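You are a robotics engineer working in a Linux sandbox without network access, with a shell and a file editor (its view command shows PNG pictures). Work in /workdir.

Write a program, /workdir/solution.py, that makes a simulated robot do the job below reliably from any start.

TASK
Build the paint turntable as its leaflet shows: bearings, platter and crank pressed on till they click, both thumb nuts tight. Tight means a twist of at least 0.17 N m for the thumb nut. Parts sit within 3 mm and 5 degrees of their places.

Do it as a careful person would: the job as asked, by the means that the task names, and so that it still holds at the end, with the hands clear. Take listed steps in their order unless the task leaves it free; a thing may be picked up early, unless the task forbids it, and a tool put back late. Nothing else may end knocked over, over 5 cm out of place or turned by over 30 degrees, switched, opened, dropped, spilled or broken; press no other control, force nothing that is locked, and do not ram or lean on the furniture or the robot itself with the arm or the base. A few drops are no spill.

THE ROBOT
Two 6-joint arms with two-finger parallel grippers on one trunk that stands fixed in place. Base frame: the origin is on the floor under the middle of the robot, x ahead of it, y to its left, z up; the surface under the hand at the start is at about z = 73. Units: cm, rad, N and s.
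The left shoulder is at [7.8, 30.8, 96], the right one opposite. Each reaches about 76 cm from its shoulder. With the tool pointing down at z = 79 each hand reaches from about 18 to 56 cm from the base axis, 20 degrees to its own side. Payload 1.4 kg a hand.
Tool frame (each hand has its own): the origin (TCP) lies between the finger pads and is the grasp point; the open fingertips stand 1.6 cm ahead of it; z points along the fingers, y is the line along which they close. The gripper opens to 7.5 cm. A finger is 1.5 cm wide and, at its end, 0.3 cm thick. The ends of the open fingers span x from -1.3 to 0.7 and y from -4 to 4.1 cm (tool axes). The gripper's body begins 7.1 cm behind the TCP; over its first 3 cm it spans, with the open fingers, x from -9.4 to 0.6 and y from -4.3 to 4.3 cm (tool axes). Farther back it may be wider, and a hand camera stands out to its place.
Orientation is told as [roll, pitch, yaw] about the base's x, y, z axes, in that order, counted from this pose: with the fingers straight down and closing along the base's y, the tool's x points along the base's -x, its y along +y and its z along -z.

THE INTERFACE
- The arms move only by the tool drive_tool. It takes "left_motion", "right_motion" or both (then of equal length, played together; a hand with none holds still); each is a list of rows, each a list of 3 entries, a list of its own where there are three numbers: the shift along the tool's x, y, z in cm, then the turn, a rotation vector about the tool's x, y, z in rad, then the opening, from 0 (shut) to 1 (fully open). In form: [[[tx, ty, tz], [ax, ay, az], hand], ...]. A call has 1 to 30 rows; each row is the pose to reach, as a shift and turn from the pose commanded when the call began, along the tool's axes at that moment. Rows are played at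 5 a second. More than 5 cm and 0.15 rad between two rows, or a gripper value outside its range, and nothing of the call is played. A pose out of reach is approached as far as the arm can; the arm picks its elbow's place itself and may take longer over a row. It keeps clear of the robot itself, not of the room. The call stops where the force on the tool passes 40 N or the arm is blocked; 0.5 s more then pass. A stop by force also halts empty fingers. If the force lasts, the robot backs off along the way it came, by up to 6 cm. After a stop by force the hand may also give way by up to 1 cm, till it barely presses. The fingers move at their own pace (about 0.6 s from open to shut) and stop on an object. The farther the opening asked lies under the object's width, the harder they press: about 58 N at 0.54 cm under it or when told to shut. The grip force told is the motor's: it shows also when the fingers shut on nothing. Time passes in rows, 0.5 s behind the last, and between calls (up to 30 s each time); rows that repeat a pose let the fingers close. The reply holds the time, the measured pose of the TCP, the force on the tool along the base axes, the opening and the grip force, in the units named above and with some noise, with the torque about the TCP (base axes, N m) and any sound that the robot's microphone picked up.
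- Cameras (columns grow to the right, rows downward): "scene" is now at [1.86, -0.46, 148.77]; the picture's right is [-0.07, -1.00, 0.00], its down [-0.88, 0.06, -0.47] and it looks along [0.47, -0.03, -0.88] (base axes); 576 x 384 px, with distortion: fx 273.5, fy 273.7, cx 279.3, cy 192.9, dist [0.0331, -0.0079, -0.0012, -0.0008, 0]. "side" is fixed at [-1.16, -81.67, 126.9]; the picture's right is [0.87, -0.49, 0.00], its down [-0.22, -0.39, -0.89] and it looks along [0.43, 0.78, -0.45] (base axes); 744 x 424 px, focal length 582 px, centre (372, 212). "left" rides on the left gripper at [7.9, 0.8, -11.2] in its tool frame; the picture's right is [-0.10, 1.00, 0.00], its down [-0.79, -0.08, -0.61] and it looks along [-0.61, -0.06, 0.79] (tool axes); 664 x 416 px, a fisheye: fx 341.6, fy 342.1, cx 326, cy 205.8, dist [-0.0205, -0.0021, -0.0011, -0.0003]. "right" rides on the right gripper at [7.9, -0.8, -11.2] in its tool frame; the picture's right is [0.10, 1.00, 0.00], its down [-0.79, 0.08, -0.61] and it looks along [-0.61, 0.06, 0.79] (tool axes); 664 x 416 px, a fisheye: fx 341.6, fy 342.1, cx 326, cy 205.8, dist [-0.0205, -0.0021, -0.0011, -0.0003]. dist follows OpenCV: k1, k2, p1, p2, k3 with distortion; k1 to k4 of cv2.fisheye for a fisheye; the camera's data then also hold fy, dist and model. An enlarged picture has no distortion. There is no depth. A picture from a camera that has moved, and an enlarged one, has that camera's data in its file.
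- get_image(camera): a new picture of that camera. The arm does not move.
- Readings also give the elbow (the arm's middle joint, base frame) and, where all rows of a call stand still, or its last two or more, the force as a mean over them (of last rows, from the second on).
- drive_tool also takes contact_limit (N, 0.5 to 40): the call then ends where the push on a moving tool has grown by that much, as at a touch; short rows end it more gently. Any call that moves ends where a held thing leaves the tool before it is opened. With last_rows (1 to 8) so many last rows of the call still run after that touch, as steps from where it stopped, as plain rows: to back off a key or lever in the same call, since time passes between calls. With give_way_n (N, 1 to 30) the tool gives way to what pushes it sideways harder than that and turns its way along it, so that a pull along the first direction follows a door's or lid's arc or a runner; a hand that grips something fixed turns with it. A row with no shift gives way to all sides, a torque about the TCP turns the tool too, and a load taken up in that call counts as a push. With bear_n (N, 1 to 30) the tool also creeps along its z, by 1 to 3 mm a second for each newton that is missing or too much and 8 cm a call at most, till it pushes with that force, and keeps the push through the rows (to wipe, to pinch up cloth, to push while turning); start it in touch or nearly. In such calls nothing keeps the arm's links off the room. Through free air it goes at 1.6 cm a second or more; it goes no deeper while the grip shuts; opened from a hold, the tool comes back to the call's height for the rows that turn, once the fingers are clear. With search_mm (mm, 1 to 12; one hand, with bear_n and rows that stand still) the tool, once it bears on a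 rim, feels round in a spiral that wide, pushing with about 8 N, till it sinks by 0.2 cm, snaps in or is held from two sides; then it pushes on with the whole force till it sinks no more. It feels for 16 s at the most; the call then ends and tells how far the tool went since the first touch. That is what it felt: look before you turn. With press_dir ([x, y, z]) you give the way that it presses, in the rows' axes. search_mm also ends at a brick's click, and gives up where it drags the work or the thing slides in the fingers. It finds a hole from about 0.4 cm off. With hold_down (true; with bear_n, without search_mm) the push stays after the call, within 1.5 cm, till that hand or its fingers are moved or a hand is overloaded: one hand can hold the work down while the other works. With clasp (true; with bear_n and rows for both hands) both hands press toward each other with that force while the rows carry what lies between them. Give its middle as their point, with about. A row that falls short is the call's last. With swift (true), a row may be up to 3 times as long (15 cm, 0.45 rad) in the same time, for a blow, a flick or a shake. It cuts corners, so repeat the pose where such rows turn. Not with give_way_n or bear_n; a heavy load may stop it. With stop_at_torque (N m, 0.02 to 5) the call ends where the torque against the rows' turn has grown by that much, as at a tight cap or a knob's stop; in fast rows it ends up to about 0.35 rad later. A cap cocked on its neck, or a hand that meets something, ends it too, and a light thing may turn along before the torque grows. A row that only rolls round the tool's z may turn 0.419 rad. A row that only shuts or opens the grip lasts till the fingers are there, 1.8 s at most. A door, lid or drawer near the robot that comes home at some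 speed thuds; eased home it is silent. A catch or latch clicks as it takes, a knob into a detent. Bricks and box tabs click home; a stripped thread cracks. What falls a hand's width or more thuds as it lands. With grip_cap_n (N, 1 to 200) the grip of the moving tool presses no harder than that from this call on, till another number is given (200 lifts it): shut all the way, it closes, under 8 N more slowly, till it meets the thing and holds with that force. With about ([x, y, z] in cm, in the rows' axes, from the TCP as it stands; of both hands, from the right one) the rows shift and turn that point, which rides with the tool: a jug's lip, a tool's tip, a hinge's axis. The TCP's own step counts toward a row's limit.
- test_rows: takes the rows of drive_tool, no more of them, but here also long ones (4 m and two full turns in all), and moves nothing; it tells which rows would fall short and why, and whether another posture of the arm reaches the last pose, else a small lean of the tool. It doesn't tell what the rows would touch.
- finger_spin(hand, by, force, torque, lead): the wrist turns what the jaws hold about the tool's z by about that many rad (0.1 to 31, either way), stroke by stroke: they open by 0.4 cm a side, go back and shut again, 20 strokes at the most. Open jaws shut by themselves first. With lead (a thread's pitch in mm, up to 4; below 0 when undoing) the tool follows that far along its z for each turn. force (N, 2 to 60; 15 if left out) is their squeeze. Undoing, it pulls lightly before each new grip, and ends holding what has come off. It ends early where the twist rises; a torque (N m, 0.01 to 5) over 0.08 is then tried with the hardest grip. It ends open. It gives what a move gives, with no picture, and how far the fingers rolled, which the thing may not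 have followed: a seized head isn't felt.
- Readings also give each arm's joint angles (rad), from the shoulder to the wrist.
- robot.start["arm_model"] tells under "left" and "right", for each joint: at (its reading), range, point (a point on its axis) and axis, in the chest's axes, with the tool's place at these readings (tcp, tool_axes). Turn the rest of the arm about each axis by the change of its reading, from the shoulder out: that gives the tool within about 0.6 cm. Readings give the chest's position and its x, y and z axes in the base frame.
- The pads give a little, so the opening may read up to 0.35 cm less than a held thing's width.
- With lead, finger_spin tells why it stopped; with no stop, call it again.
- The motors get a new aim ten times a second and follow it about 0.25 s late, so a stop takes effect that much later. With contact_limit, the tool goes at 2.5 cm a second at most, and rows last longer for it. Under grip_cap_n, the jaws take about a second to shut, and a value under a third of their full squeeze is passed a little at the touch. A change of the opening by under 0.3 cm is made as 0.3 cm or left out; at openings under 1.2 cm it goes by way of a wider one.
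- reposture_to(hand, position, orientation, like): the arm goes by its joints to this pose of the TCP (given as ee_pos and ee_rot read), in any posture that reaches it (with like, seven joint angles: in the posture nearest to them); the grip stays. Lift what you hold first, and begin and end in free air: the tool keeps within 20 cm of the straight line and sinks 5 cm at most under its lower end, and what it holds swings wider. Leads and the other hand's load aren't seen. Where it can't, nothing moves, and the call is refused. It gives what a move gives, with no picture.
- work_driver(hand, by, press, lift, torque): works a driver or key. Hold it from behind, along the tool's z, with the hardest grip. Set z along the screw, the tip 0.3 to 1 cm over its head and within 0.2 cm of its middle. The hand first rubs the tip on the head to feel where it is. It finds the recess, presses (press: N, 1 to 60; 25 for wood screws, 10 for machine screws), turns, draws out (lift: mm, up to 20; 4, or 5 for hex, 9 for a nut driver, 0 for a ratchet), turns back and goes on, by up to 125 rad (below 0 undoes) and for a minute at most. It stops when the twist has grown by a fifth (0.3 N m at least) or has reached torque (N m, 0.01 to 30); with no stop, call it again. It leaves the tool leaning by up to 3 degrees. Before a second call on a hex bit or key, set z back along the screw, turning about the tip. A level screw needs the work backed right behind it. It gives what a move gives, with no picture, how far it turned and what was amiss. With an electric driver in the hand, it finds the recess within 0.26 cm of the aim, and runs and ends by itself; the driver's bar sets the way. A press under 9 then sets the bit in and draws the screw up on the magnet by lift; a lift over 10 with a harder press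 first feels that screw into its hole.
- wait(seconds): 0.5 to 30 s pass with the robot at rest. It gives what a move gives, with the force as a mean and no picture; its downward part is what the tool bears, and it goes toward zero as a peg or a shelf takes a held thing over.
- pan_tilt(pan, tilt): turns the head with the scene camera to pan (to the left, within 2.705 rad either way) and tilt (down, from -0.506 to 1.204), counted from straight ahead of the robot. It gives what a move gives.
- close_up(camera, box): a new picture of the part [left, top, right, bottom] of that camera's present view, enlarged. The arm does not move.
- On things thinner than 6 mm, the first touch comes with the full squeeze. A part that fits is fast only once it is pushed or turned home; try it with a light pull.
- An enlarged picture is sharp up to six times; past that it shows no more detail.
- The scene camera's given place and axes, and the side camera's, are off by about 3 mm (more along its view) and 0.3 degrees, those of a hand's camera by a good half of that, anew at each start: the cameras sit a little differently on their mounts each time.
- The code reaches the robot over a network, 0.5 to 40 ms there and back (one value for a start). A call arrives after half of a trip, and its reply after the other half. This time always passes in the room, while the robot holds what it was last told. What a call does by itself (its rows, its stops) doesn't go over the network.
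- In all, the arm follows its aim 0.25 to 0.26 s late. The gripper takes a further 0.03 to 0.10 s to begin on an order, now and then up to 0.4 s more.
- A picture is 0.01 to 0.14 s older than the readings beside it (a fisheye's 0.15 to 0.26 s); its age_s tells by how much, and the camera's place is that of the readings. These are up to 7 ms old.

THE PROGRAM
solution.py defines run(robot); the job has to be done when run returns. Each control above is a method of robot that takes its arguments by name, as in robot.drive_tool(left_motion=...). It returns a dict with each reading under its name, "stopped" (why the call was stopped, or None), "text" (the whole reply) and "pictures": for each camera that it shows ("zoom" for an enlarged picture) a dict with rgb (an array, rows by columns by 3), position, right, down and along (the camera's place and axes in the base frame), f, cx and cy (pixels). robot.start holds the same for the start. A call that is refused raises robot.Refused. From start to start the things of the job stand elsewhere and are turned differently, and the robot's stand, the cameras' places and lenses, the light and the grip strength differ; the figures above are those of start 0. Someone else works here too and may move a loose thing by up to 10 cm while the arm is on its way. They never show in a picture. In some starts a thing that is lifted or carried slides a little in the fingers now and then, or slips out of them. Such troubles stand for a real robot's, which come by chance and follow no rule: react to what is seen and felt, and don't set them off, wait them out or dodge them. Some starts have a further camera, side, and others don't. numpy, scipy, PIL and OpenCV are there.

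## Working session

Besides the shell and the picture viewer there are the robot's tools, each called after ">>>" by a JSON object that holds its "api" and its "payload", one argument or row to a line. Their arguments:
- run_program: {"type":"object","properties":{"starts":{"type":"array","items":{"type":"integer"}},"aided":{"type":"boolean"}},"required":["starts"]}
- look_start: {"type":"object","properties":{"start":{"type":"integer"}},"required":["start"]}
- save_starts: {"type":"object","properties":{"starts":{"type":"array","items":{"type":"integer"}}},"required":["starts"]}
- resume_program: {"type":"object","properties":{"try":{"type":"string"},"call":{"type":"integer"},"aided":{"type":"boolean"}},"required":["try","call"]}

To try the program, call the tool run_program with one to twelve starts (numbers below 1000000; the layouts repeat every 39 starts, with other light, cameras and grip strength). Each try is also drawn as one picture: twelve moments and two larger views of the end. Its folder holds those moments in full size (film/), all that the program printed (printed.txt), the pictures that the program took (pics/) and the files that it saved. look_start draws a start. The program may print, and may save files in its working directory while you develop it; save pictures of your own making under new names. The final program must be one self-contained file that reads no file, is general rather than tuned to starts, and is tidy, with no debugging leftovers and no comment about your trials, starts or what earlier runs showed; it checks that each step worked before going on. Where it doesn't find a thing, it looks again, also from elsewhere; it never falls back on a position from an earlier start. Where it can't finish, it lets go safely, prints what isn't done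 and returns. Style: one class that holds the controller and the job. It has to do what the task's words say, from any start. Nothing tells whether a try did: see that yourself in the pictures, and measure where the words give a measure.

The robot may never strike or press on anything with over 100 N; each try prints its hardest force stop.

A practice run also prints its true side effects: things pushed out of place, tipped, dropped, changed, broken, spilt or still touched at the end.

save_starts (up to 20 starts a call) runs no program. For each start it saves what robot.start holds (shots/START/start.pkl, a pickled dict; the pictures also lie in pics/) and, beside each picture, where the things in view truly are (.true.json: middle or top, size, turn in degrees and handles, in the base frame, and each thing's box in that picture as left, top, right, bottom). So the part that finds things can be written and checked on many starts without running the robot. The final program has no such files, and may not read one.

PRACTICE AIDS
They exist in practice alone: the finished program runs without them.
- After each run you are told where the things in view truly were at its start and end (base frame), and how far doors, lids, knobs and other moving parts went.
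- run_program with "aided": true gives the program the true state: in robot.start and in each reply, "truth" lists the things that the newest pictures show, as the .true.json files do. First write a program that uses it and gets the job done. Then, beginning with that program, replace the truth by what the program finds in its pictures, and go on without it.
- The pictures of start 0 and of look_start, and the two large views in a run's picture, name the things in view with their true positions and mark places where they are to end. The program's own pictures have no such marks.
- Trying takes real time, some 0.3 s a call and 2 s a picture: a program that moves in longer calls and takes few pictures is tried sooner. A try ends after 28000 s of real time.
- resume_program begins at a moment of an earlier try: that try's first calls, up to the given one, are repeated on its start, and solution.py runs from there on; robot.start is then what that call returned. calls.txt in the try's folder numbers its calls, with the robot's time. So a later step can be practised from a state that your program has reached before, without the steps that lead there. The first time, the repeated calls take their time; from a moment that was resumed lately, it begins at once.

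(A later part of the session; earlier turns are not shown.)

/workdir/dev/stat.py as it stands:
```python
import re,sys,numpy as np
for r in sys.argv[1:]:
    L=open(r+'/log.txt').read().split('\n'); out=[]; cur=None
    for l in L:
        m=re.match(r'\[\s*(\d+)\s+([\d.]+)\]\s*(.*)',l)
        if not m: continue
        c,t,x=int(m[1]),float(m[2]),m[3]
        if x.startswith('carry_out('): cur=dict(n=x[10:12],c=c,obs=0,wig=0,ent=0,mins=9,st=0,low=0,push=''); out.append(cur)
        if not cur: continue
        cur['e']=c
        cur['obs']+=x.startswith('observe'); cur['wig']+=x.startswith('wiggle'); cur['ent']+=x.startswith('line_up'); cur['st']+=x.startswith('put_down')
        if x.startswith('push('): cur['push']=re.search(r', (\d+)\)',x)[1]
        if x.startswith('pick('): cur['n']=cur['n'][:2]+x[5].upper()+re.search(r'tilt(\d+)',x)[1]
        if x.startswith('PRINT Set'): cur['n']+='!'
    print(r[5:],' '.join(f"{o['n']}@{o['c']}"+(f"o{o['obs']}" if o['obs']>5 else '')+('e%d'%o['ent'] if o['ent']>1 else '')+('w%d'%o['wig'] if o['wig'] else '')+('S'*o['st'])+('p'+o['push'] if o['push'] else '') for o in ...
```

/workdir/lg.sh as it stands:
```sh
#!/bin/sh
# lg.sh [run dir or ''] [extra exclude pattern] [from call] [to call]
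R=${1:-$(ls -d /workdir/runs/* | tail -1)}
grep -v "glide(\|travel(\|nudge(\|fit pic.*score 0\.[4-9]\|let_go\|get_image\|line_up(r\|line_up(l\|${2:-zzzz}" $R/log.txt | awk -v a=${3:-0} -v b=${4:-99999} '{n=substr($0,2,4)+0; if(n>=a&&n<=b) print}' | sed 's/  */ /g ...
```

>>> {"api": "run_program", "payload": {
  "starts": [36,38,72,62,73,65,84,39,43,60,42,41]
}}

```text
start 36: the program ran to its end; ended at 1450 s after 950 calls; force stops 0; side effects: none; picture: runs/042_start36/film.png
truly, at the start (base frame, cm): turntable base middle [46.4, -4.2, 75.8], turned -93.0 degrees; blue gear middle [60.7, -20.4, 75.3], turned -97.0 degrees; yellow gear middle [55.4, -9.3, 74.7], turned -102.0 degrees; green gear middle [30.1, 5.6, 75.3], turned -134.0 degrees; spacer sleeve middle [46.4, 12.3, 74.0], turned -70.0 degrees; spacer sleeve middle [53.8, -17.7, 74.0], turned 103.0 degrees; clear cover middle [37.0, -4.2, 74.6], turned -90.0 degrees; ball bearing middle [39.6, 14.9, 73.4], turned -16.0 degrees; ball bearing middle [38.9, -17.9, 73.4], turned -100.0 degrees; ball bearing middle [37.7, 21.3, 73.4], turned 105.0 degrees; thumb nut middle [64.7, -26.9, 73.7], turned 171.0 degrees; thumb nut middle [48.5, -23.7, 73.7], turned -69.0 degrees; white platter middle [53.4, 16.2, 74.0], turned 88.0 degrees; red crank middle [34.8, -24.0, 73.9], turned 153.0 degrees; blue valve middle [38.2, -50.6, 76.2], turned -145.0 degrees; blue pipe middle [41.5, -33.5, 78.1], turned 90.0 degrees
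truly, at the end (base frame, cm): turntable base middle [46.5, -4.1, 75.8], turned -92.0 degrees; blue gear middle [46.6, 0.2, 76.5], turned -110.0 degrees; yellow gear middle [46.5, -4.5, 75.8], turned -61.0 degrees; green gear middle [46.3, -7.8, 76.5], turned -150.0 degrees; spacer sleeve middle [46.8, 5.4, 75.6], turned -68.0 degrees; spacer sleeve middle [46.1, -13.6, 75.6], turned -176.0 degrees; clear cover middle [46.4, -4.0, 77.0], turned -92.0 degrees; ball bearing middle [46.4, -7.9, 74.5], turned 51.0 degrees; ball bearing middle [46.6, 0.2, 74.5], turned -61.0 degrees; ball bearing middle [46.5, -4.5, 74.5], turned -65.0 degrees; thumb nut middle [46.2, -13.5, 78.1], turned 154.0 degrees; thumb nut middle [46.8, 5.3, 78.1], turned 22.0 degrees; white platter middle [46.6, 0.2, 78.7], turned 65.0 degrees; red crank middle [46.3, -6.5, 79.1], turned 90.0 degrees; orange valve middle [38.1, -57.8, 76.2], turned -110.0 degrees; blue valve middle [38.2, -50.6, 76.2], turned -145.0 degrees
[950] The turntable is built.

start 38: the program ran to its end; ended at 1403 s after 940 calls; force stops 0; side effects: none; picture: runs/042_start38/film.png
truly, at the start (base frame, cm): turntable base middle [34.9, -16.0, 75.8], turned -93.0 degrees; blue gear middle [52.0, -9.0, 76.0], turned -90.0 degrees; yellow gear middle [56.5, -1.7, 74.6], turned 22.0 degrees; green gear middle [44.8, -18.0, 75.3], turned -59.0 degrees; spacer sleeve middle [38.9, 11.7, 74.0], turned -128.0 degrees; spacer sleeve middle [42.4, -9.5, 74.0], turned 9.0 degrees; clear cover middle [27.0, -9.3, 74.6], turned -90.0 degrees; ball bearing middle [30.2, 8.1, 73.4], turned -176.0 degrees; ball bearing middle [52.2, 5.1, 73.4], turned 177.0 degrees; ball bearing middle [56.2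, 11.8, 73.4], turned -165.0 degrees; thumb nut middle [24.5, 4.8, 73.7], turned 152.0 degrees; thumb nut middle [54.4, -27.2, 73.7], turned -26.0 degrees; white platter middle [42.2, 2.0, 74.0], turned 7.0 degrees; red crank middle [48.8, -23.8, 73.9], turned -6.0 degrees; blue pipe middle [31.5, -38.5, 78.1], turned 90.0 degrees; white pipe middle [36.5, -38.5, 78.1], turned 90.0 degrees
truly, at the end (base frame, cm): turntable base middle [34.3, -16.1, 75.8], turned -95.0 degrees; blue gear middle [34.7, -11.9, 76.5], turned 5.0 degrees; yellow gear middle [34.2, -16.5, 75.8], turned 31.0 degrees; green gear middle [34.0, -20.0, 76.5], turned -34.0 degrees; spacer sleeve middle [33.4, -25.5, 75.6], turned -83.0 degrees; spacer sleeve middle [35.2, -6.7, 75.6], turned 29.0 degrees; clear cover middle [34.3, -16.1, 77.0], turned -96.0 degrees; ball bearing middle [34.7, -11.9, 74.5], turned 81.0 degrees; ball bearing middle [33.9, -19.9, 74.5], turned 132.0 degrees; ball bearing middle [34.3, -16.5, 74.5], turned 179.0 degrees; thumb nut middle [35.2, -6.7, 78.1], turned 56.0 degrees; thumb nut middle [33.4, -25.5, 78.1], turned 1.0 degrees; white platter middle [34.7, -11.9, 78.7], turned 66.0 degrees; red crank middle [35.0, -20.8, 79.1], turned -37.0 degrees; blue valve middle [28.2, -55.6, 76.2], turned -145.0 degrees; orange valve middle [28.0, -62.8, 76.2], turned -110.0 degrees
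[615] Setback: the thumb nut is not where it was.
[940] The turntable is built.

start 72: the program ran to its end; ended at 1397 s after 958 calls; force stops 0; side effects: none; picture: runs/042_start72/film.png
truly, at the start (base frame, cm): turntable base middle [39.5, -22.7, 75.8], turned -96.0 degrees; blue gear middle [52.0, -19.0, 76.0], turned -90.0 degrees; yellow gear middle [47.7, -11.8, 74.6], turned 47.0 degrees; green gear middle [46.4, -2.8, 75.3], turned 178.0 degrees; spacer sleeve middle [35.8, -6.9, 74.0], turned -106.0 degrees; spacer sleeve middle [39.5, 3.5, 74.0], turned -30.0 degrees; clear cover middle [27.0, -19.3, 74.6], turned -90.0 degrees; ball bearing middle [21.3, -22.4, 73.4], turned 116.0 degrees; ball bearing middle [46.6, -19.2, 73.4], turned -3.0 degrees; ball bearing middle [24.6, 2.1, 73.4], turned 78.0 degrees; thumb nut middle [42.7, -38.4, 73.7], turned -52.0 degrees; thumb nut middle [30.5, -44.4, 73.7], turned 72.0 degrees; white platter middle [54.8, -1.3, 74.0], turned -24.0 degrees; red crank middle [27.7, -34.4, 73.9], turned -108.0 degrees; blue pipe middle [31.5, -48.5, 78.1], turned 90.0 degrees; white pipe middle [36.5, -48.5, 78.1], turned 90.0 degrees
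truly, at the end (base frame, cm): turntable base middle [39.2, -22.6, 75.8], turned -99.0 degrees; blue gear middle [39.9, -18.4, 76.5], turned -8.0 degrees; yellow gear middle [39.2, -23.0, 75.8], turned 10.0 degrees; green gear middle [38.6, -26.3, 76.5], turned -143.0 degrees; spacer sleeve middle [40.8, -13.3, 75.6], turned -114.0 degrees; spacer sleeve middle [37.7, -32.0, 75.6], turned -157.0 degrees; clear cover middle [39.2, -22.6, 77.0], turned -99.0 degrees; ball bearing middle [38.6, -26.4, 74.5], turned 134.0 degrees; ball bearing middle [39.1, -23.0, 74.5], turned -14.0 degrees; ball bearing middle [39.9, -18.4, 74.5], turned -23.0 degrees; thumb nut middle [40.8, -13.3, 78.1], turned -114.0 degrees; thumb nut middle [37.6, -31.9, 78.1], turned -9.0 degrees; white platter middle [39.9, -18.4, 78.7], turned -4.0 degrees; red crank middle [38.4, -25.0, 79.1], turned 96.0 degrees; blue valve middle [28.2, -65.6, 76.2], turned -145.0 degrees; stop cap middle [29.5, -59.0, 74.5], turned 90.0 degrees
[377] Setback: the sleeve is not where it was.
[958] The turntable is built.

start 62: the program ran to its end; ended at 1492 s after 971 calls; force stops 0; side effects: none; picture: runs/042_start62/film.png
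truly, at the start (base frame, cm): turntable base middle [42.1, -3.2, 75.8], turned -98.0 degrees; blue gear middle [57.0, -4.0, 76.0], turned -90.0 degrees; yellow gear middle [60.7, 4.8, 74.6], turned 174.0 degrees; green gear middle [51.2, 9.8, 75.3], turned -90.0 degrees; spacer sleeve middle [47.9, 18.7, 74.0], turned -35.0 degrees; spacer sleeve middle [50.2, -0.9, 74.0], turned 48.0 degrees; clear cover middle [32.7, -4.1, 74.6], turned -91.0 degrees; ball bearing middle [40.1, 19.1, 73.4], turned 69.0 degrees; ball bearing middle [50.6, -9.7, 73.4], turned 47.0 degrees; ball bearing middle [30.0, 11.8, 73.4], turned 29.0 degrees; thumb nut middle [39.8, -18.9, 73.7], turned 134.0 degrees; thumb nut middle [38.9, -27.2, 73.7], turned 102.0 degrees; white platter middle [58.7, 16.6, 74.0], turned -114.0 degrees; red crank middle [61.0, -24.9, 73.9], turned -73.0 degrees; blue valve middle [33.2, -50.6, 76.2], turned -145.0 degrees; blue pipe middle [36.5, -33.5, 78.1], turned 90.0 degrees
truly, at the end (base frame, cm): turntable base middle [41.9, -2.9, 75.8], turned -98.0 degrees; blue gear middle [42.5, 1.3, 76.5], turned -123.0 degrees; yellow gear middle [41.9, -3.3, 75.8], turned 15.0 degrees; green gear middle [41.4, -6.7, 76.5], turned -145.0 degrees; spacer sleeve middle [43.2, 6.4, 75.6], turned 101.0 degrees; spacer sleeve middle [40.7, -12.3, 75.6], turned 34.0 degrees; clear cover middle [42.0, -2.9, 77.0], turned -98.0 degrees; ball bearing middle [42.5, 1.3, 74.5], turned 84.0 degrees; ball bearing middle [41.4, -6.7, 74.5], turned 28.0 degrees; ball bearing middle [41.9, -3.3, 74.5], turned -124.0 degrees; thumb nut middle [40.7, -12.3, 78.1], turned 113.0 degrees; thumb nut middle [43.2, 6.4, 78.1], turned -120.0 degrees; white platter middle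 [42.5, 1.3, 78.7], turned -128.0 degrees; red crank middle [42.6, -7.3, 79.1], turned -25.0 degrees; orange valve middle [33.0, -57.8, 76.2], turned -110.0 degrees; blue valve middle [33.2, -50.6, 76.2], turned -145.0 degrees
[971] The turntable is built.

start 73: the program ran to its end; ended at 1386 s after 888 calls; force stops 0; side effects: none; picture: runs/042_start73/film.png
truly, at the start (base frame, cm): turntable base middle [49.0, -3.1, 75.8], turned 93.0 degrees; blue gear middle [62.0, 3.6, 76.0], turned -34.0 degrees; yellow gear middle [45.2, 14.1, 74.7], turned 146.0 degrees; green gear middle [66.2, -19.0, 75.3], turned -19.0 degrees; spacer sleeve middle [32.8, 14.3, 74.0], turned -112.0 degrees; spacer sleeve middle [41.4, -16.9, 74.0], turned -68.0 degrees; clear cover middle [37.0, -4.3, 74.6], turned -90.0 degrees; ball bearing middle [38.5, 11.4, 73.4], turned 72.0 degrees; ball bearing middle [41.9, -6.3, 73.4], turned -76.0 degrees; ball bearing middle [44.8, 21.6, 73.4], turned -34.0 degrees; thumb nut middle [41.8, 3.4, 73.7], turned 94.0 degrees; thumb nut middle [68.0, -28.3, 73.7], turned -64.0 degrees; white platter middle [56.4, 15.6, 74.0], turned 24.0 degrees; red crank middle [45.6, -21.0, 73.9], turned -91.0 degrees; blue pipe middle [41.5, -33.5, 78.1], turned 90.0 degrees; white pipe middle [46.5, -33.5, 78.1], turned 90.0 degrees
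truly, at the end (base frame, cm): turntable base middle [49.0, -3.1, 75.8], turned 92.0 degrees; blue gear middle [49.2, -7.4, 76.5], turned -13.0 degrees; yellow gear middle [49.0, -2.8, 75.8], turned 115.0 degrees; green gear middle [48.8, 0.7, 76.5], turned -34.0 degrees; spacer sleeve middle [48.6, 6.4, 75.6], turned 126.0 degrees; spacer sleeve middle [49.3, -12.6, 75.6], turned -95.0 degrees; clear cover middle [49.0, -3.1, 77.0], turned 92.0 degrees; ball bearing middle [48.9, -2.7, 74.5], turned 32.0 degrees; ball bearing middle [49.1, -7.4, 74.5], turned -103.0 degrees; ball bearing middle [48.8, 0.7, 74.5], turned -42.0 degrees; thumb nut middle [49.3, -12.6, 78.1], turned 87.0 degrees; thumb nut middle [48.6, 6.3, 78.1], turned -54.0 degrees; white platter middle [49.2, -7.4, 78.7], turned -70.0 degrees; red crank middle [47.7, 0.2, 79.1], turned -157.0 degrees; orange valve middle [38.0, -57.8, 76.2], turned -110.0 degrees; blue valve middle [38.2, -50.6, 76.2], turned -145.0 degrees
[888] The turntable is built.

start 65: the program ran to its end; ended at 1491 s after 1000 calls; force stops 0; side effects: none; picture: runs/042_start65/film.png
truly, at the start (base frame, cm): turntable base middle [37.0, -0.3, 75.8], turned 89.0 degrees; blue gear middle [40.6, -20.2, 75.3], turned 177.0 degrees; yellow gear middle [50.1, 16.8, 74.7], turned -168.0 degrees; green gear middle [38.2, -27.0, 75.3], turned -79.0 degrees; spacer sleeve middle [20.5, 21.7, 74.0], turned -171.0 degrees; spacer sleeve middle [35.0, 20.8, 74.0], turned 83.0 degrees; clear cover middle [27.0, -4.3, 74.6], turned -90.0 degrees; ball bearing middle [37.4, 15.9, 73.4], turned 156.0 degrees; ball bearing middle [44.3, 3.0, 73.4], turned 13.0 degrees; ball bearing middle [49.2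, 9.0, 73.4], turned -126.0 degrees; thumb nut middle [20.8, -15.7, 73.7], turned -67.0 degrees; thumb nut middle [33.0, -18.0, 73.7], turned -67.0 degrees; white platter middle [27.3, 12.2, 74.0], turned 22.0 degrees; red crank middle [53.9, -23.3, 73.9], turned -176.0 degrees; blue pipe middle [31.5, -33.5, 78.1], turned 90.0 degrees; white pipe middle [36.5, -33.5, 78.1], turned 90.0 degrees
truly, at the end (base frame, cm): turntable base middle [36.9, -0.3, 75.8], turned 88.0 degrees; blue gear middle [36.8, -4.5, 76.5], turned 137.0 degrees; yellow gear middle [37.0, 0.1, 75.8], turned 175.0 degrees; green gear middle [37.1, 3.5, 76.5], turned -121.0 degrees; spacer sleeve middle [37.3, 9.1, 75.6], turned 150.0 degrees; spacer sleeve middle [36.8, -9.7, 75.6], turned -84.0 degrees; clear cover middle [36.9, -0.3, 77.0], turned 88.0 degrees; ball bearing middle [36.8, -4.5, 74.5], turned -175.0 degrees; ball bearing middle [37.0, 0.1, 74.5], turned -22.0 degrees; ball bearing middle [37.0, 3.5, 74.5], turned -160.0 degrees; thumb nut middle [37.2, 9.1, 78.1], turned 139.0 degrees; thumb nut middle [36.7, -9.7, 78.1], turned -96.0 degrees; white platter middle [36.8, -4.5, 78.7], turned 129.0 degrees; red crank middle [37.6, 2.2, 79.1], turned -66.0 degrees; orange valve middle [28.0, -57.8, 76.2], turned -110.0 degrees; blue valve middle [28.2, -50.6, 76.2], turned -145.0 degrees
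[267] Setback: the green gear is not where it was.
[283] Setback: the green gear is not where it was.
[1000] The turntable is built.

start 84: the program ran to its end; ended at 1430 s after 1008 calls; force stops 0; side effects: none; picture: runs/042_start84/film.png
truly, at the start (base frame, cm): turntable base middle [35.7, -18.3, 75.8], turned -97.0 degrees; blue gear middle [46.6, -3.6, 75.3], turned 48.0 degrees; yellow gear middle [52.1, -36.2, 74.7], turned 58.0 degrees; green gear middle [44.2, -32.1, 75.3], turned 105.0 degrees; spacer sleeve middle [52.4, 8.8, 74.0], turned -70.0 degrees; spacer sleeve middle [47.0, 13.0, 74.0], turned 127.0 degrees; clear cover middle [27.0, -14.2, 74.6], turned -90.0 degrees; ball bearing middle [38.3, 1.0, 73.4], turned 5.0 degrees; ball bearing middle [25.0, 7.7, 73.4], turned 100.0 degrees; ball bearing middle [21.8, -17.2, 73.4], turned -7.0 degrees; thumb nut middle [28.3, -35.2, 73.7], turned -157.0 degrees; thumb nut middle [44.8, -18.8, 73.7], turned -129.0 degrees; white platter middle [32.3, 8.3, 74.0], turned 67.0 degrees; red crank middle [55.0, -28.7, 73.9], turned -115.0 degrees; blue pipe middle [31.5, -43.5, 78.1], turned 90.0 degrees; white pipe middle [36.5, -43.5, 78.1], turned 90.0 degrees
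truly, at the end (base frame, cm): turntable base middle [35.7, -18.3, 75.8], turned -96.0 degrees; blue gear middle [36.2, -14.1, 76.5], turned 92.0 degrees; yellow gear middle [35.7, -18.7, 75.8], turned 80.0 degrees; green gear middle [35.4, -22.2, 76.5], turned 127.0 degrees; spacer sleeve middle [34.7, -27.7, 75.6], turned -142.0 degrees; spacer sleeve middle [36.8, -8.9, 75.6], turned 121.0 degrees; clear cover middle [35.7, -18.4, 77.0], turned -96.0 degrees; ball bearing middle [36.2, -14.1, 74.5], turned -101.0 degrees; ball bearing middle [35.7, -18.7, 74.5], turned 20.0 degrees; ball bearing middle [35.3, -22.1, 74.5], turned 36.0 degrees; thumb nut middle [34.7, -27.7, 78.1], turned -173.0 degrees; thumb nut middle [36.8, -8.9, 78.1], turned 121.0 degrees; white platter middle [36.2, -14.1, 78.7], turned 88.0 degrees; red crank middle [36.7, -21.9, 79.1], turned 10.0 degrees; blue valve middle [28.2, -60.6, 76.2], turned -145.0 degrees; stop cap middle [29.5, -54.0, 74.5], turned 90.0 degrees
[166] Setback: the right arm stopped: out of reach.
[1008] The turntable is built.

start 39: the program ran to its end; ended at 1403 s after 948 calls; force stops 0; side effects: none; picture: runs/042_start39/film.png
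truly, at the start (base frame, cm): turntable base middle [36.1, -17.4, 75.8], turned -84.0 degrees; blue gear middle [52.0, -14.0, 76.0], turned -90.0 degrees; yellow gear middle [56.5, -7.1, 74.6], turned -90.0 degrees; green gear middle [34.0, 0.7, 75.6], turned -62.0 degrees; spacer sleeve middle [48.1, 0.5, 74.0], turned 150.0 degrees; spacer sleeve middle [22.4, -0.8, 74.0], turned -1.0 degrees; clear cover middle [27.0, -14.3, 74.6], turned -90.0 degrees; ball bearing middle [43.8, -16.2, 73.4], turned 126.0 degrees; ball bearing middle [55.0, 1.2, 73.4], turned -111.0 degrees; ball bearing middle [34.6, 0.5, 73.4], turned -21.0 degrees; thumb nut middle [44.1, -36.2, 73.7], turned -132.0 degrees; thumb nut middle [54.0, -27.1, 73.7], turned 63.0 degrees; white platter middle [44.6, 8.0, 74.0], turned -165.0 degrees; red crank middle [40.9, 0.3, 73.9], turned 71.0 degrees; blue pipe middle [31.5, -43.5, 78.1], turned 90.0 degrees; white pipe middle [36.5, -43.5, 78.1], turned 90.0 degrees
truly, at the end (base frame, cm): turntable base middle [36.0, -17.4, 75.8], turned -84.0 degrees; blue gear middle [35.5, -13.2, 76.5], turned -3.0 degrees; yellow gear middle [36.1, -17.8, 75.8], turned -33.0 degrees; green gear middle [36.4, -21.2, 76.5], turned -148.0 degrees; spacer sleeve middle [37.0, -26.9, 75.6], turned 126.0 degrees; spacer sleeve middle [35.0, -8.1, 75.6], turned -37.0 degrees; clear cover middle [36.0, -17.4, 77.0], turned -84.0 degrees; ball bearing middle [35.6, -13.2, 74.5], turned 64.0 degrees; ball bearing middle [36.1, -17.8, 74.5], turned -135.0 degrees; ball bearing middle [36.4, -21.2, 74.5], turned -57.0 degrees; thumb nut middle [35.0, -8.0, 78.1], turned 154.0 degrees; thumb nut middle [37.0, -26.8, 78.1], turned 155.0 degrees; white platter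 middle [35.5, -13.2, 78.7], turned 121.0 degrees; red crank middle [36.4, -19.9, 79.1], turned 90.0 degrees; blue valve middle [28.2, -60.6, 76.2], turned -145.0 degrees; stop cap middle [29.5, -54.0, 74.5], turned 90.0 degrees
[948] The turntable is built.

start 43: the program ran to its end; ended at 1678 s after 1111 calls; force stops 0; side effects: none; picture: runs/042_start43/film.png
truly, at the start (base frame, cm): turntable base middle [50.6, -8.6, 75.8], turned -87.0 degrees; blue gear middle [58.4, -6.6, 75.3], turned 89.0 degrees; yellow gear middle [40.4, 6.1, 74.7], turned 84.0 degrees; green gear middle [45.0, 12.2, 76.1], turned -119.0 degrees; spacer sleeve middle [42.5, -3.7, 74.0], turned 60.0 degrees; spacer sleeve middle [31.7, -0.4, 74.0], turned 174.0 degrees; clear cover middle [37.1, -8.9, 74.6], turned -88.0 degrees; ball bearing middle [60.8, 5.9, 73.4], turned -120.0 degrees; ball bearing middle [33.6, 9.9, 73.4], turned 33.0 degrees; ball bearing middle [45.9, 12.6, 73.4], turned 96.0 degrees; thumb nut middle [57.6, -23.5, 73.7], turned -95.0 degrees; thumb nut middle [45.0, -30.7, 73.7], turned 68.0 degrees; white platter middle [58.5, 12.3, 74.0], turned 175.0 degrees; red crank middle [36.8, -27.3, 73.9], turned 158.0 degrees; blue pipe middle [41.5, -38.5, 78.1], turned 90.0 degrees; white pipe middle [46.5, -38.5, 78.1], turned 90.0 degrees
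truly, at the end (base frame, cm): turntable base middle [50.6, -8.6, 75.8], turned -89.0 degrees; blue gear middle [50.5, -4.4, 76.5], turned 40.0 degrees; yellow gear middle [50.6, -9.0, 75.8], turned 21.0 degrees; green gear middle [50.6, -12.4, 76.5], turned 154.0 degrees; spacer sleeve middle [50.4, 0.8, 75.6], turned 83.0 degrees; spacer sleeve middle [50.8, -18.1, 75.6], turned 6.0 degrees; clear cover middle [50.6, -8.6, 77.0], turned -89.0 degrees; ball bearing middle [50.6, -9.0, 74.5], turned -118.0 degrees; ball bearing middle [50.5, -4.4, 74.5], turned -62.0 degrees; ball bearing middle [50.7, -12.4, 74.5], turned 81.0 degrees; thumb nut middle [50.8, -18.1, 78.1], turned -102.0 degrees; thumb nut middle [50.4, 0.8, 78.1], turned 118.0 degrees; white platter middle [50.5, -4.4, 78.7], turned 166.0 degrees; red crank middle [49.4, -11.9, 79.1], turned 156.0 degrees; blue valve middle [38.2, -55.6, 76.2], turned -145.0 degrees; orange valve middle [38.0, -62.8, 76.2], turned -110.0 degrees
[429] Setback: the sleeve is not where it was.
[1111] The turntable is built.

start 60: the program ran to its end; ended at 1523 s after 999 calls; force stops 0; side effects: none; picture: runs/042_start60/film.png
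truly, at the start (base frame, cm): turntable base middle [46.6, -5.8, 75.8], turned -107.0 degrees; blue gear middle [62.1, -35.5, 75.3], turned 152.0 degrees; yellow gear middle [51.6, -31.6, 74.7], turned -174.0 degrees; green gear middle [34.1, 5.1, 74.3], turned 48.0 degrees; spacer sleeve middle [36.9, -18.7, 74.0], turned -80.0 degrees; spacer sleeve middle [42.8, -28.7, 74.0], turned -48.0 degrees; clear cover middle [32.0, -9.3, 74.6], turned -90.0 degrees; ball bearing middle [37.4, -1.1, 73.4], turned -146.0 degrees; ball bearing middle [26.6, 7.1, 73.4], turned 79.0 degrees; ball bearing middle [57.8, 6.0, 73.4], turned -113.0 degrees; thumb nut middle [49.6, -22.1, 73.7], turned 50.0 degrees; thumb nut middle [29.5, -25.8, 73.7], turned 25.0 degrees; white platter middle [57.7, 15.2, 74.0], turned 104.0 degrees; red crank middle [36.9, -31.5, 73.9], turned -155.0 degrees; blue pipe middle [36.5, -38.5, 78.1], turned 90.0 degrees; white pipe middle [41.5, -38.5, 78.1], turned 90.0 degrees
truly, at the end (base frame, cm): turntable base middle [46.2, -5.7, 75.8], turned -106.0 degrees; blue gear middle [47.5, -1.6, 76.5], turned 151.0 degrees; yellow gear middle [46.1, -6.0, 75.8], turned -129.0 degrees; green gear middle [45.2, -9.4, 76.5], turned 42.0 degrees; spacer sleeve middle [43.5, -14.8, 75.6], turned -85.0 degrees; spacer sleeve middle [48.9, 3.3, 75.6], turned 28.0 degrees; clear cover middle [46.2, -5.6, 77.0], turned -107.0 degrees; ball bearing middle [46.1, -6.0, 74.5], turned 159.0 degrees; ball bearing middle [47.4, -1.6, 74.5], turned 117.0 degrees; ball bearing middle [45.2, -9.3, 74.5], turned -141.0 degrees; thumb nut middle [48.9, 3.4, 78.1], turned -165.0 degrees; thumb nut middle [43.6, -14.7, 78.1], turned -6.0 degrees; white platter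 middle [47.5, -1.6, 78.7], turned 88.0 degrees; red crank middle [46.4, -9.6, 79.1], turned -12.0 degrees; blue valve middle [33.2, -55.6, 76.2], turned -145.0 degrees; orange valve middle [33.0, -62.8, 76.2], turned -110.0 degrees
[327] Setback: the green gear is not where it was.
[936] Setback: the crank is not where it was.
[999] The turntable is built.

start 42: the program ran to its end; ended at 1521 s after 1027 calls; force stops 0; side effects: none; picture: runs/042_start42/film.png
truly, at the start (base frame, cm): turntable base middle [46.4, -12.9, 75.8], turned -88.0 degrees; blue gear middle [58.2, -7.2, 75.5], turned -128.0 degrees; yellow gear middle [29.2, -22.1, 74.7], turned -61.0 degrees; green gear middle [57.2, 1.9, 75.3], turned -126.0 degrees; spacer sleeve middle [68.3, 11.4, 74.0], turned -156.0 degrees; spacer sleeve middle [59.7, 9.2, 74.0], turned -19.0 degrees; clear cover middle [37.0, -14.3, 74.6], turned -90.0 degrees; ball bearing middle [65.0, 2.5, 73.4], turned -13.0 degrees; ball bearing middle [56.4, -7.1, 73.4], turned -139.0 degrees; ball bearing middle [33.0, -0.5, 73.4], turned 152.0 degrees; thumb nut middle [47.5, -34.8, 73.7], turned -41.0 degrees; thumb nut middle [56.0, -15.4, 73.7], turned 114.0 degrees; white platter middle [42.3, 5.8, 74.0], turned -116.0 degrees; red crank middle [57.2, -28.9, 73.9], turned -57.0 degrees; blue pipe middle [41.5, -43.5, 78.1], turned 90.0 degrees; white pipe middle [46.5, -43.5, 78.1], turned 90.0 degrees
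truly, at the end (base frame, cm): turntable base middle [46.3, -12.8, 75.8], turned -85.0 degrees; blue gear middle [45.9, -8.6, 76.5], turned -154.0 degrees; yellow gear middle [46.3, -13.3, 75.8], turned 10.0 degrees; green gear middle [46.7, -16.7, 76.5], turned -125.0 degrees; spacer sleeve middle [47.2, -22.2, 75.6], turned -176.0 degrees; spacer sleeve middle [45.5, -3.4, 75.6], turned -8.0 degrees; clear cover middle [46.3, -12.9, 77.0], turned -85.0 degrees; ball bearing middle [46.4, -13.2, 74.5], turned -7.0 degrees; ball bearing middle [46.7, -16.7, 74.5], turned -140.0 degrees; ball bearing middle [45.9, -8.6, 74.5], turned 64.0 degrees; thumb nut middle [45.4, -3.4, 78.1], turned 34.0 degrees; thumb nut middle [47.2, -22.3, 78.1], turned -159.0 degrees; white platter middle [45.9, -8.6, 78.7], turned -151.0 degrees; red crank middle [48.1, -16.7, 79.1], turned -1.0 degrees; blue valve middle [38.2, -60.6, 76.2], turned -145.0 degrees; stop cap middle [39.5, -54.0, 74.5], turned 90.0 degrees
[1027] The turntable is built.

start 41: the program ran to its end; ended at 1768 s after 1199 calls; force stops 0; side effects: none; picture: runs/042_start41/film.png
truly, at the start (base frame, cm): turntable base middle [50.3, -0.2, 75.8], turned -115.0 degrees; blue gear middle [62.0, -4.0, 76.0], turned -90.0 degrees; yellow gear middle [62.0, 3.5, 75.3], turned -70.0 degrees; green gear middle [41.7, 16.9, 75.3], turned -82.0 degrees; spacer sleeve middle [37.4, 10.6, 74.0], turned -32.0 degrees; spacer sleeve middle [51.4, -23.5, 74.0], turned -152.0 degrees; clear cover middle [37.0, -4.2, 74.6], turned -90.0 degrees; ball bearing middle [53.8, 17.7, 73.4], turned 63.0 degrees; ball bearing middle [32.0, -1.7, 73.4], turned -35.0 degrees; ball bearing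 middle [32.5, 12.6, 73.4], turned -131.0 degrees; thumb nut middle [32.2, -15.8, 73.7], turned -161.0 degrees; thumb nut middle [49.0, -16.8, 73.7], turned 152.0 degrees; white platter middle [67.6, 15.0, 74.0], turned 96.0 degrees; red crank middle [38.0, -20.1, 73.9], turned 92.0 degrees; blue valve middle [38.2, -50.6, 76.2], turned -145.0 degrees; blue pipe middle [41.5, -33.5, 78.1], turned 90.0 degrees
truly, at the end (base frame, cm): turntable base middle [50.4, 0.0, 75.8], turned -113.0 degrees; blue gear middle [52.1, 3.9, 76.5], turned -103.0 degrees; yellow gear middle [50.2, -0.4, 75.8], turned -63.0 degrees; green gear middle [48.9, -3.5, 76.5], turned -123.0 degrees; spacer sleeve middle [54.0, 8.7, 75.6], turned 75.0 degrees; spacer sleeve middle [46.7, -8.7, 75.6], turned -117.0 degrees; clear cover middle [50.4, 0.0, 77.0], turned -113.0 degrees; ball bearing middle [52.0, 3.9, 74.5], turned 49.0 degrees; ball bearing middle [48.9, -3.6, 74.5], turned 124.0 degrees; ball bearing middle [50.2, -0.4, 74.5], turned -15.0 degrees; thumb nut middle [54.1, 8.7, 78.1], turned -140.0 degrees; thumb nut middle [46.7, -8.7, 78.1], turned 164.0 degrees; white platter middle [52.1, 3.9, 78.7], turned -99.0 degrees; red crank middle [48.3, -2.4, 79.1], turned 117.0 degrees; orange valve middle [38.1, -57.8, 76.2], turned -110.0 degrees; blue valve middle [38.2, -50.6, 76.2], turned -145.0 degrees
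[839] Setback: the platter is not where it was.
[1046] Setback: the platter does not go on.
[1199] The turntable is built.
```

View /workdir/runs/042_start41/film.png

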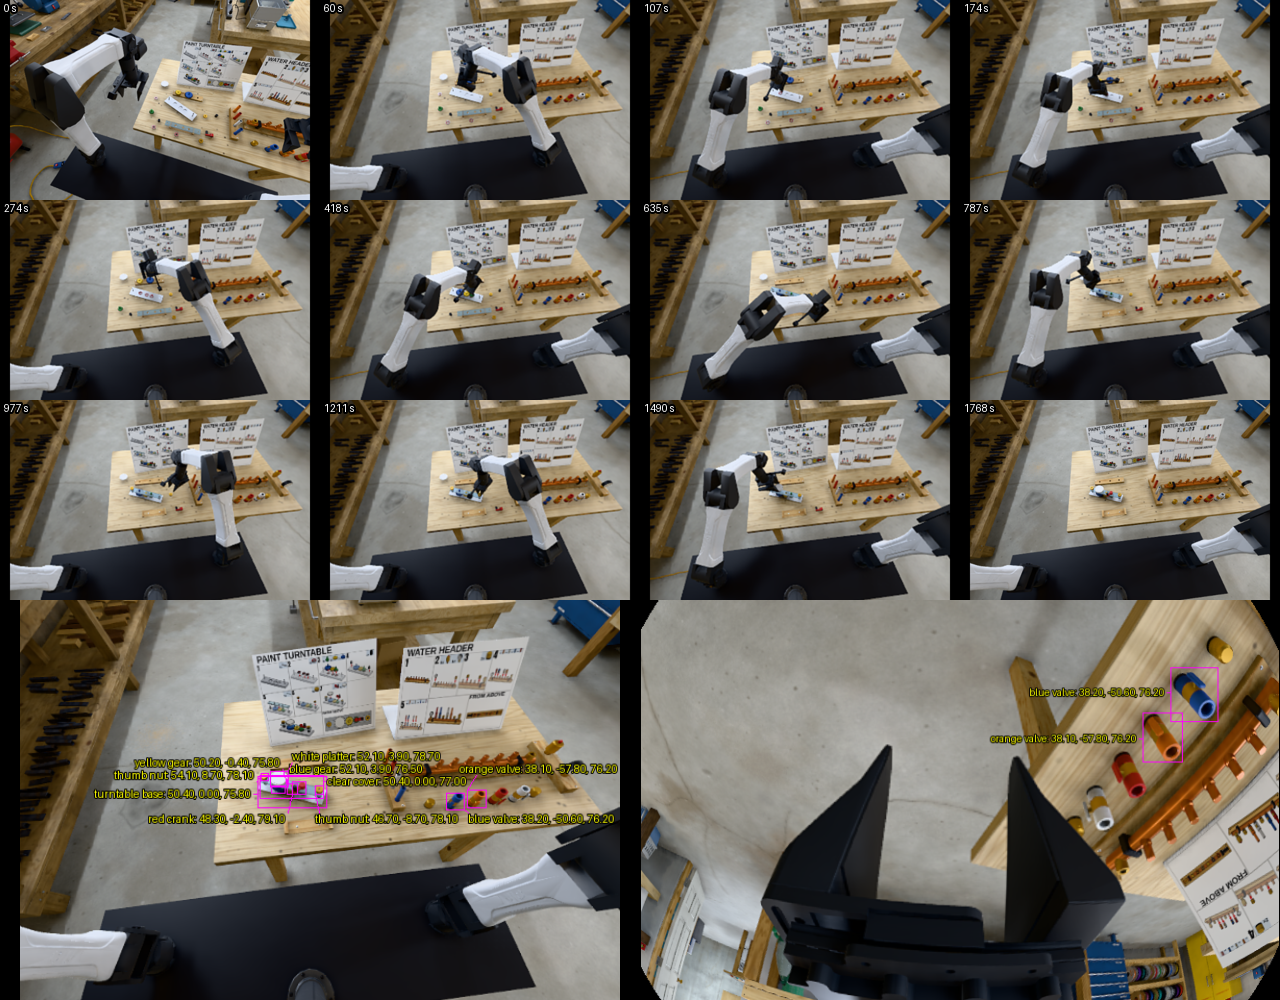

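```bash
cd /workdir; python dev/stat.py runs/042_* | cut -c1-220; for r in runs/042_*; do echo $r $(grep -c "snap" $r/log.txt) $(grep -o "heard: [a-z ]*" $r/log.txt | sort | uniq -c | tr '\n' ' '); done; ls runs/042_start41 | grep -v '^v[0-9]\|^ck' 
```

```text
042_start36 beR0@41p21 beL8@96p14 beL24@153p14 blR24@199 yeR9@248o7 grR9@302o8w1 slL0@359 slR0@396 coR8@439 thR8@484o6 thR32@648 plL9@831p21 crR7@870Sp14 real 2005 cpu 72 rss 245
042_start38 beR8@39p21 beL24@88p21 beR32@128p21 blR8@179 yeL21@224o6S grR0@304o7 slR0@351 slR8@392 coR0@435 thR0@477 thR0!@612 thR24@627o10e2w1 plR0@796p21 crR2@850o6Sp21 real 2014 cpu 81 rss 258
042_start39 beR8@40p21 beR32@87p21 beR8@149Sp21 blR1@243 yeR2@284S grR8@352o6 slR0@404o6 slR16@449 coR0@483 thR0@520 thR0@659 plR25@816p21 crR8@851SSp21 real 1902 cpu 95 rss 287
042_start41 beL24@41p21 beL8@92p14 beR0@132p21 blR40@201 yeL39@248o7 grL24@308o9 slL8@377 slR0@421 coR24@461 thL24@499 thR0@676 plL25!@809S plL16!@851o28e5SS plL15@1067o6p21 crR15@1117Sp14 real 2475 cpu 108 rss 254
042_start42 beR0@43p14 beL46@98p14 beR24@166SSp21 blR23@291 yeR3@339o8 grR31@388o7 slL32@448 slL46@490o11e2w1 coR1@573 thR0@606 thR0@742 plR1@885o7p21 crR2@948Sp21 real 2024 cpu 90 rss 269
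042_start43 beR16@40p21 beL32@87p21 beR32@155SSp21 blR34@281 yeR17@327o6 grR8@378o6 slR24!@426 slL16@441 slR0@479 coR8@527 thR16@569o6 thR16@790 plR25@914Sp21 crR7@990o7SSp21 real 2173 cpu 119 rss 272
042_start60 beR0@41p21 beR8@84p14 beL24@151p14 blR32@192 yeR1@231o9 grR47!@295S grR48@339o8 slR24@410 slR0@447 coR8@485 thR24@524 thR0@684o7 plL16@861p21 crR1!@901S crR16@948p21 real 2204 cpu 93 rss 275
042_start62 beL0@42p14 beL0@98p21 beR16@143p21 blR32@194 yeL29@240o7S grL7@320o6 slL0@370 slL24@419 coL7@463S thR8@547 thR0@702 plL25@844p21 crR1@885o6Sp21 real 2000 cpu 84 rss 264
042_start65 beL0@41p21 beL8@92p21 beL0@138p14 blR1@181 yeL1@218o6 grR7!@263 grR28!@279 grR34@295o9 slL8@357 slL25@406 coL8@437S thR0@534 thR25@694 plL1@848p21 crR8@890o6Sp21 real 2033 cpu 89 rss 264
042_start72 beR8@38p21 beR8@92p21 beR0@148p21 blR1@197 yeR30@236 grR0@283o6 slR0@333 slR0!@374 slR0@389 coR8@427 thR0@470 thR0@619S plR25@790p21 crR0@845o6SSp21 real 1961 cpu 108 rss 283
042_start73 beR8@41p21 beR16@93p21 beL16@135p14 blL40@186 yeL21@228o6 grR40@273o9 slR0@329 slL0@370 coR8@407 thR16@452 thR40@577 plR1@730Sp21 crR8@803Sp21 real 1902 cpu 76 rss 282
042_start84 beR8@40o6p14 beR8@112p21 beR0!@161 beL32@178p21 blR15@236 yeR8@285o9 grR0@346o7 slL0@402o6 slR32@462 coR0@510 thR0@556 thR8@710 plR1@865p21 crR1@910o6Sp14 real 1938 cpu 81 rss 263
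runs/042_start36 5 5 heard: snap
runs/042_start38 5 5 heard: snap
runs/042_start39 5 5 heard: snap
runs/042_start41 5 5 heard: snap
runs/042_start42 5 5 heard: snap
runs/042_start43 5 5 heard: snap
runs/042_start60 5 1 heard: pop 5 heard: snap
runs/042_start62 5 5 heard: snap
runs/042_start65 5 5 heard: snap
runs/042_start72 5 5 heard: snap
runs/042_start73 5 5 heard: snap
runs/042_start84 5 5 heard: snap
calls.txt
film
film.png
log.txt
pics
printed.txt
solution.py
```

```bash
cd /workdir && grep -n -B14 -A12 "heard: pop" runs/042_start60/log.txt | cut -c1-230; grep -l "heard: pop" runs/0*/log.txt; cat runs/0[34]*/log.txt | grep -o "heard: [a-z ,]*" | sort | uniq -c
```

```text
1073-[ 974 1487.5]     glide(right, [ 45.39 -10.82  80.99], 4)  tcp [ 45.5  -10.94  81.1 ] w 4.41 F [-3.1, -2.1, 0.5] err(mm) [ 1.17 -1.17  1.1 ] deg [0.37 0.01 0.06]
1074-[ 979 1492.4]     nudge(right, [0.26 1.26 2.03], [44.63 -9.8  78.58], None, 9)  w 4.41 F [1.2, 1.7, -0.5] pulses 5 d(mm) [1.65 0.57 4.99] brk [1.12 1.28 0.74]
1075-[ 981 1493.5]      fit pic981 score 0.70 n 161 d(mm) [-0.04  0.02 -0.01] (deg) [-0.07  0.11  0.1 ] at [44.8  -9.72 79.08] lean 0.7
1076-[ 981 1493.5]      fit pic981 score 0.48 n 467 d(mm) [-0.24 -0.08 -0.02] (deg) [ 0.04 -0.05  0.09] at [45.68 -6.16 74.42] lean 0.9
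1077-[ 981 1493.5]     observe(right, False)  w 4.41 F [0.5, 0.0, 0.3] part [3.74 0.14 4.6 ] lean 0.6 hd 60.0
1078-[ 982 1495.4]    lower(right, 0.60, 1.00)  tcp [ 45.28 -10.93  80.63] w 4.41 F [-2.0, -0.6, 1.8] part [ 3.9  -0.    4.11] lean 1.0 hd 60.0
1079-[ 983 1496.9]     glide(right, [ 45.26 -10.87  79.74], 3)  tcp [ 45.21 -10.85  80.51] w 4.41 F [3.9, 2.0, 8.9] err(mm) [-0.51  0.18  7.65] deg [-0.54  0.31  0.34]
1080-[ 983 1496.9]    sink(right, crank, 3.20)  w 4.41 F [3.9, 2.0, 8.9] part [ 3.83 -0.08  3.98] lean 0.7 hd 59.8
1081-[ 985 1497.9]     fit pic985 score 0.68 n 159 d(mm) [ 0.01  0.02 -0.05] (deg) [-0.06 -0.1  -0.02] at [44.57 -9.75 78.44] lean 1.2
1082-[ 985 1497.9]     fit pic985 score 0.50 n 427 d(mm) [-0.45 -0.58 -0.84] (deg) [ 0.02 -0.18  0.03] at [45.63 -6.1  74.33] lean 1.1
1083-[ 985 1497.9]    observe(right)  w 4.41 F [4.7, 0.3, 9.3] part [ 3.88 -0.02  4.03] lean 0.6 hd 59.6
1084-[ 985 1497.9]    twist_in(right, [45.63 -6.1  74.33], crank, [ 3.88 -0.02  4.03])
1085-[ 986 1500.3]      glide(right, [ 45.43 -10.65  79.67], 3)  tcp [ 45.44 -10.64  80.52] w 4.41 F [-9.1, -4.3, 3.0] err(mm) [0.12 0.12 8.45] deg [-0.33 -0.48  0.47]
1086-[ 986 1500.3]     sink(right, crank, 3.20, 1.25)  w 4.41 F [-9.1, -4.3, 3.0] part [3.8  0.   4.06] lean 0.7 hd 71.3
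1087:[ 987 1502.0]         > drive_tool None heard: pop
1088-[ 987 1502.0]      glide(right, [ 45.61 -10.46  79.67], 3)  tcp [ 45.56 -10.39  80.45] w 4.41 F [-8.7, -5.3, 2.0] err(mm) [-0.48  0.72  7.82] deg [-0.05 -0.19  0.36]
1089-[ 987 1502.0]     sink(right, crank, 3.20, 1.46)  w 4.41 F [-8.7, -5.3, 2.0] part [ 3.77 -0.07  3.99] lean 0.2 hd 83.3
1090-[ 988 1503.8]      glide(right, [ 45.75 -10.23  79.66], 3)  tcp [ 45.76 -10.25  79.8 ] w 4.41 F [-8.1, -3.3, 0.6] err(mm) [ 0.05 -0.18  1.39] deg [-0.03 -0.2   0.1 ]
1091-[ 988 1503.8]     sink(right, crank, 3.20, 1.67)  w 4.41 F [-8.1, -3.3, 0.6] part [3.84 0.01 3.34] lean 0.2 hd 95.6
1092-[ 989 1504.9]     glide(right, [ 45.75 -10.23  79.66], 3)  tcp [ 45.78 -10.33  79.79] w 4.41 F [-4.1, -2.0, 1.1] err(mm) [ 0.26 -0.98  1.3 ] deg [ 0.01 -0.08 -0.2 ]
1093-[ 989 1504.9]    sink(right, crank, 3.20)  w 4.41 F [-4.1, -2.0, 1.1] part [3.92 0.05 3.33] lean 0.1 hd 95.7
1094-[ 991 1506.0]     fit pic991 score 0.61 n 159 d(mm) [ 0.03 -0.12  0.25] (deg) [0.21 0.49 0.37] at [44.61 -9.81 77.75] lean 1.0
1095-[ 991 1506.0]     fit pic991 score 0.43 n 485 d(mm) [ 0.22 -0.11  1.06] (deg) [0.12 0.15 0.08] at [45.62 -6.12 74.44] lean 0.9
1096-[ 991 1506.0]    observe(right)  w 4.41 F [-5.2, -2.5, 1.8] part [3.89 0.05 3.25] lean 0.6 hd 96.0
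1097-[ 991 1506.0]   push_home(right, [14,21,28])
1098-[ 992 1508.6]    push(right, 14)  w 4.41 F [-5.7, -1.3, 3.2] part [3.91 0.08 3.21] lean 0.7 hd 96.1
1099-[ 993 1511.4]       > drive_tool None heard: snap, snap
runs/042_start60/log.txt
      1 heard: pop
    267 heard: snap
      3 heard: snap 
      1 heard: snap, snap
      2 heard: thud
      1 heard: thud, thud
```

```bash
cd /workdir && ./lg.sh runs/042_start84 'zzzz' 158 180 | cut -c1-230; echo ------; ./lg.sh runs/042_start65 'zzzz' 260 300 | cut -c1-230
```

```text
[158 183.1] > drive_tool None heard: snap
[158 183.1] push(right, 21) w 1.57 F [-2.4, 0.6, 3.1]
[161 186.5] CHECKPOINT 161
[161 186.5] carry_out(bearing)
[161 186.5] fetch(bearing)
[161 186.5] pick(right bearing c7.6 w2.6 o4.4 tilt0 at [22.26 -16.76 73. ] lean 0)
[166 193.3] > drive_tool None right hand out of reach, approached as far as the arm can: row 2 (row 2: the arm would meet the robot's body; short by 0.9 cm and 0.017 rad)
[166 193.3] !! glide Setback the right arm stopped: out of reach w0 [(4.37, 7.5), (4.37, 7.5), (4.37, 7.5), (4.37, 7.5)]
[166 193.3] PRINT Setback: the right arm stopped: out of reach.
[166 193.3] free_hands()
[170 198.3] > reposture_to None 
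[170 198.3] anchor(right) tcp [21.62 -16.23 83.78] w 5.37 F [0.5, 0.8, -0.3]
[170 198.3] survey([-0.12,1.12])
[172 205.1] > pan_tilt None 
[178 205.1] collect(ns, arr)
[178 205.1] =collect missing 
[178 205.1] =survey missing base [35.88 -17.9 74.6 ] -96.8
[178 205.1] carry_out(bearing)
[178 205.1] fetch(bearing)
[178 205.1] pick(left bearing c8.4 w2.6 o4.4 tilt32 at [22.24 -16.74 73. ] lean 0)
------
[262 322.5] inspect(left, yellow gear) seat -0.50 base [36.73 -0.15 74.71] 88.8 w 2.02
[263 324.7] CHECKPOINT 263
[263 324.7] carry_out(green gear)
[263 324.7] fetch(green gear)
[263 324.7] pick(right green gear c1.1 w1.2 o4.5 tilt7 at [38.08 -27.02 73. ] lean 1)
[267 334.8] fit pic267 score 0.01 n 251 d(mm) [-0.16 3.03 -0.05] (deg) [-1.29 -0.38 -0.13] at [38.07 -26.72 73. ] lean 1.6
[267 334.8] fit pic267 score 0.01 n 216 d(mm) [-13.57 7.4 2.98] (deg) [41.97 17.42 68.73] at [36.75 -26.27 73.3 ] lean 42.6
[267 334.8] fit pic267 score 0.01 n 223 d(mm) [-22.26 0.2 13.74] (deg) [8.44 67.26 11.56] at [36.28 -25.9 74.57] lean 90.5
[267 334.8] !! pick Setback the green gear is not where it was w0 [(2.05, 2.02), (2.05, 2.02), (4.45, 2.02), (4.45, 2.02)]
[267 334.8] PRINT Setback: the green gear is not where it was.
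[267 334.8] free_hands()
[271 340.1] > reposture_to None 
[271 340.1] anchor(right) tcp [37.94 -27.16 83.66] w 5.45 F [0.3, -0.4, 0.1]
[271 340.1] survey([-0.12,1.12])
[273 344.9] > pan_tilt None 
[279 344.9] collect(ns, arr)
[279 344.9] =collect missing 
[279 344.9] =survey missing base [36.73 -0.15 74.6 ] 88.8
[279 344.9] carry_out(green gear)
[279 344.9] fetch(green gear)
[279 344.9] pick(right green gear c1.7 w1.2 o4.5 tilt28 at [43.12 -20.6 73.25] lean 40)
[283 355.9] fit pic283 score 0.09 n 252 d(mm) [-0.48 26.59 -7.61] (deg) [-5.29 -2.7 8.89] at [41.28 -18.85 74.34] lean 35.1
[283 355.9] fit pic283 score 0.07 n 319 d(mm) [-14.33 31.64 13.52] (deg) [17.39 -1.63 11.68] at [42.52 -18.69 74.35] lean 17.4
[283 355.9] fit pic283 score 0.11 n 280 d(mm) [-39.54 3.76 -5.57] (deg) [6.18 66.25 12.78] at [40.22 -18.76 74.93] lean 88.3
[283 355.9] !! pick Setback the green gear is not where it was w0 [(5.45, 2.02), (4.45, 2.02), (4.45, 2.02), (4.45, 2.02)]
[283 355.9] PRINT Setback: the green gear is not where it was.
[283 355.9] free_hands()
[287 361.5] > reposture_to None 
[287 361.5] anchor(right) tcp [44.34 -22.7 84.35] w 5.45 F [0.5, 0.2, 0.0]
[287 361.5] survey([0.10,1.00])
[289 366.6] > pan_tilt None 
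[295 366.6] collect(ns, arr)
[295 366.6] =collect missing thumb nut
[295 366.6] =survey missing thumb nut base [36.73 -0.15 74.6 ] 88.8
[295 366.6] carry_out(green gear)
[295 366.6] fetch(green gear)
[295 366.6] pick(right green gear c1.2 w1.2 o4.5 tilt34 at [37.44 -13.63 73.25] lean 40)
```

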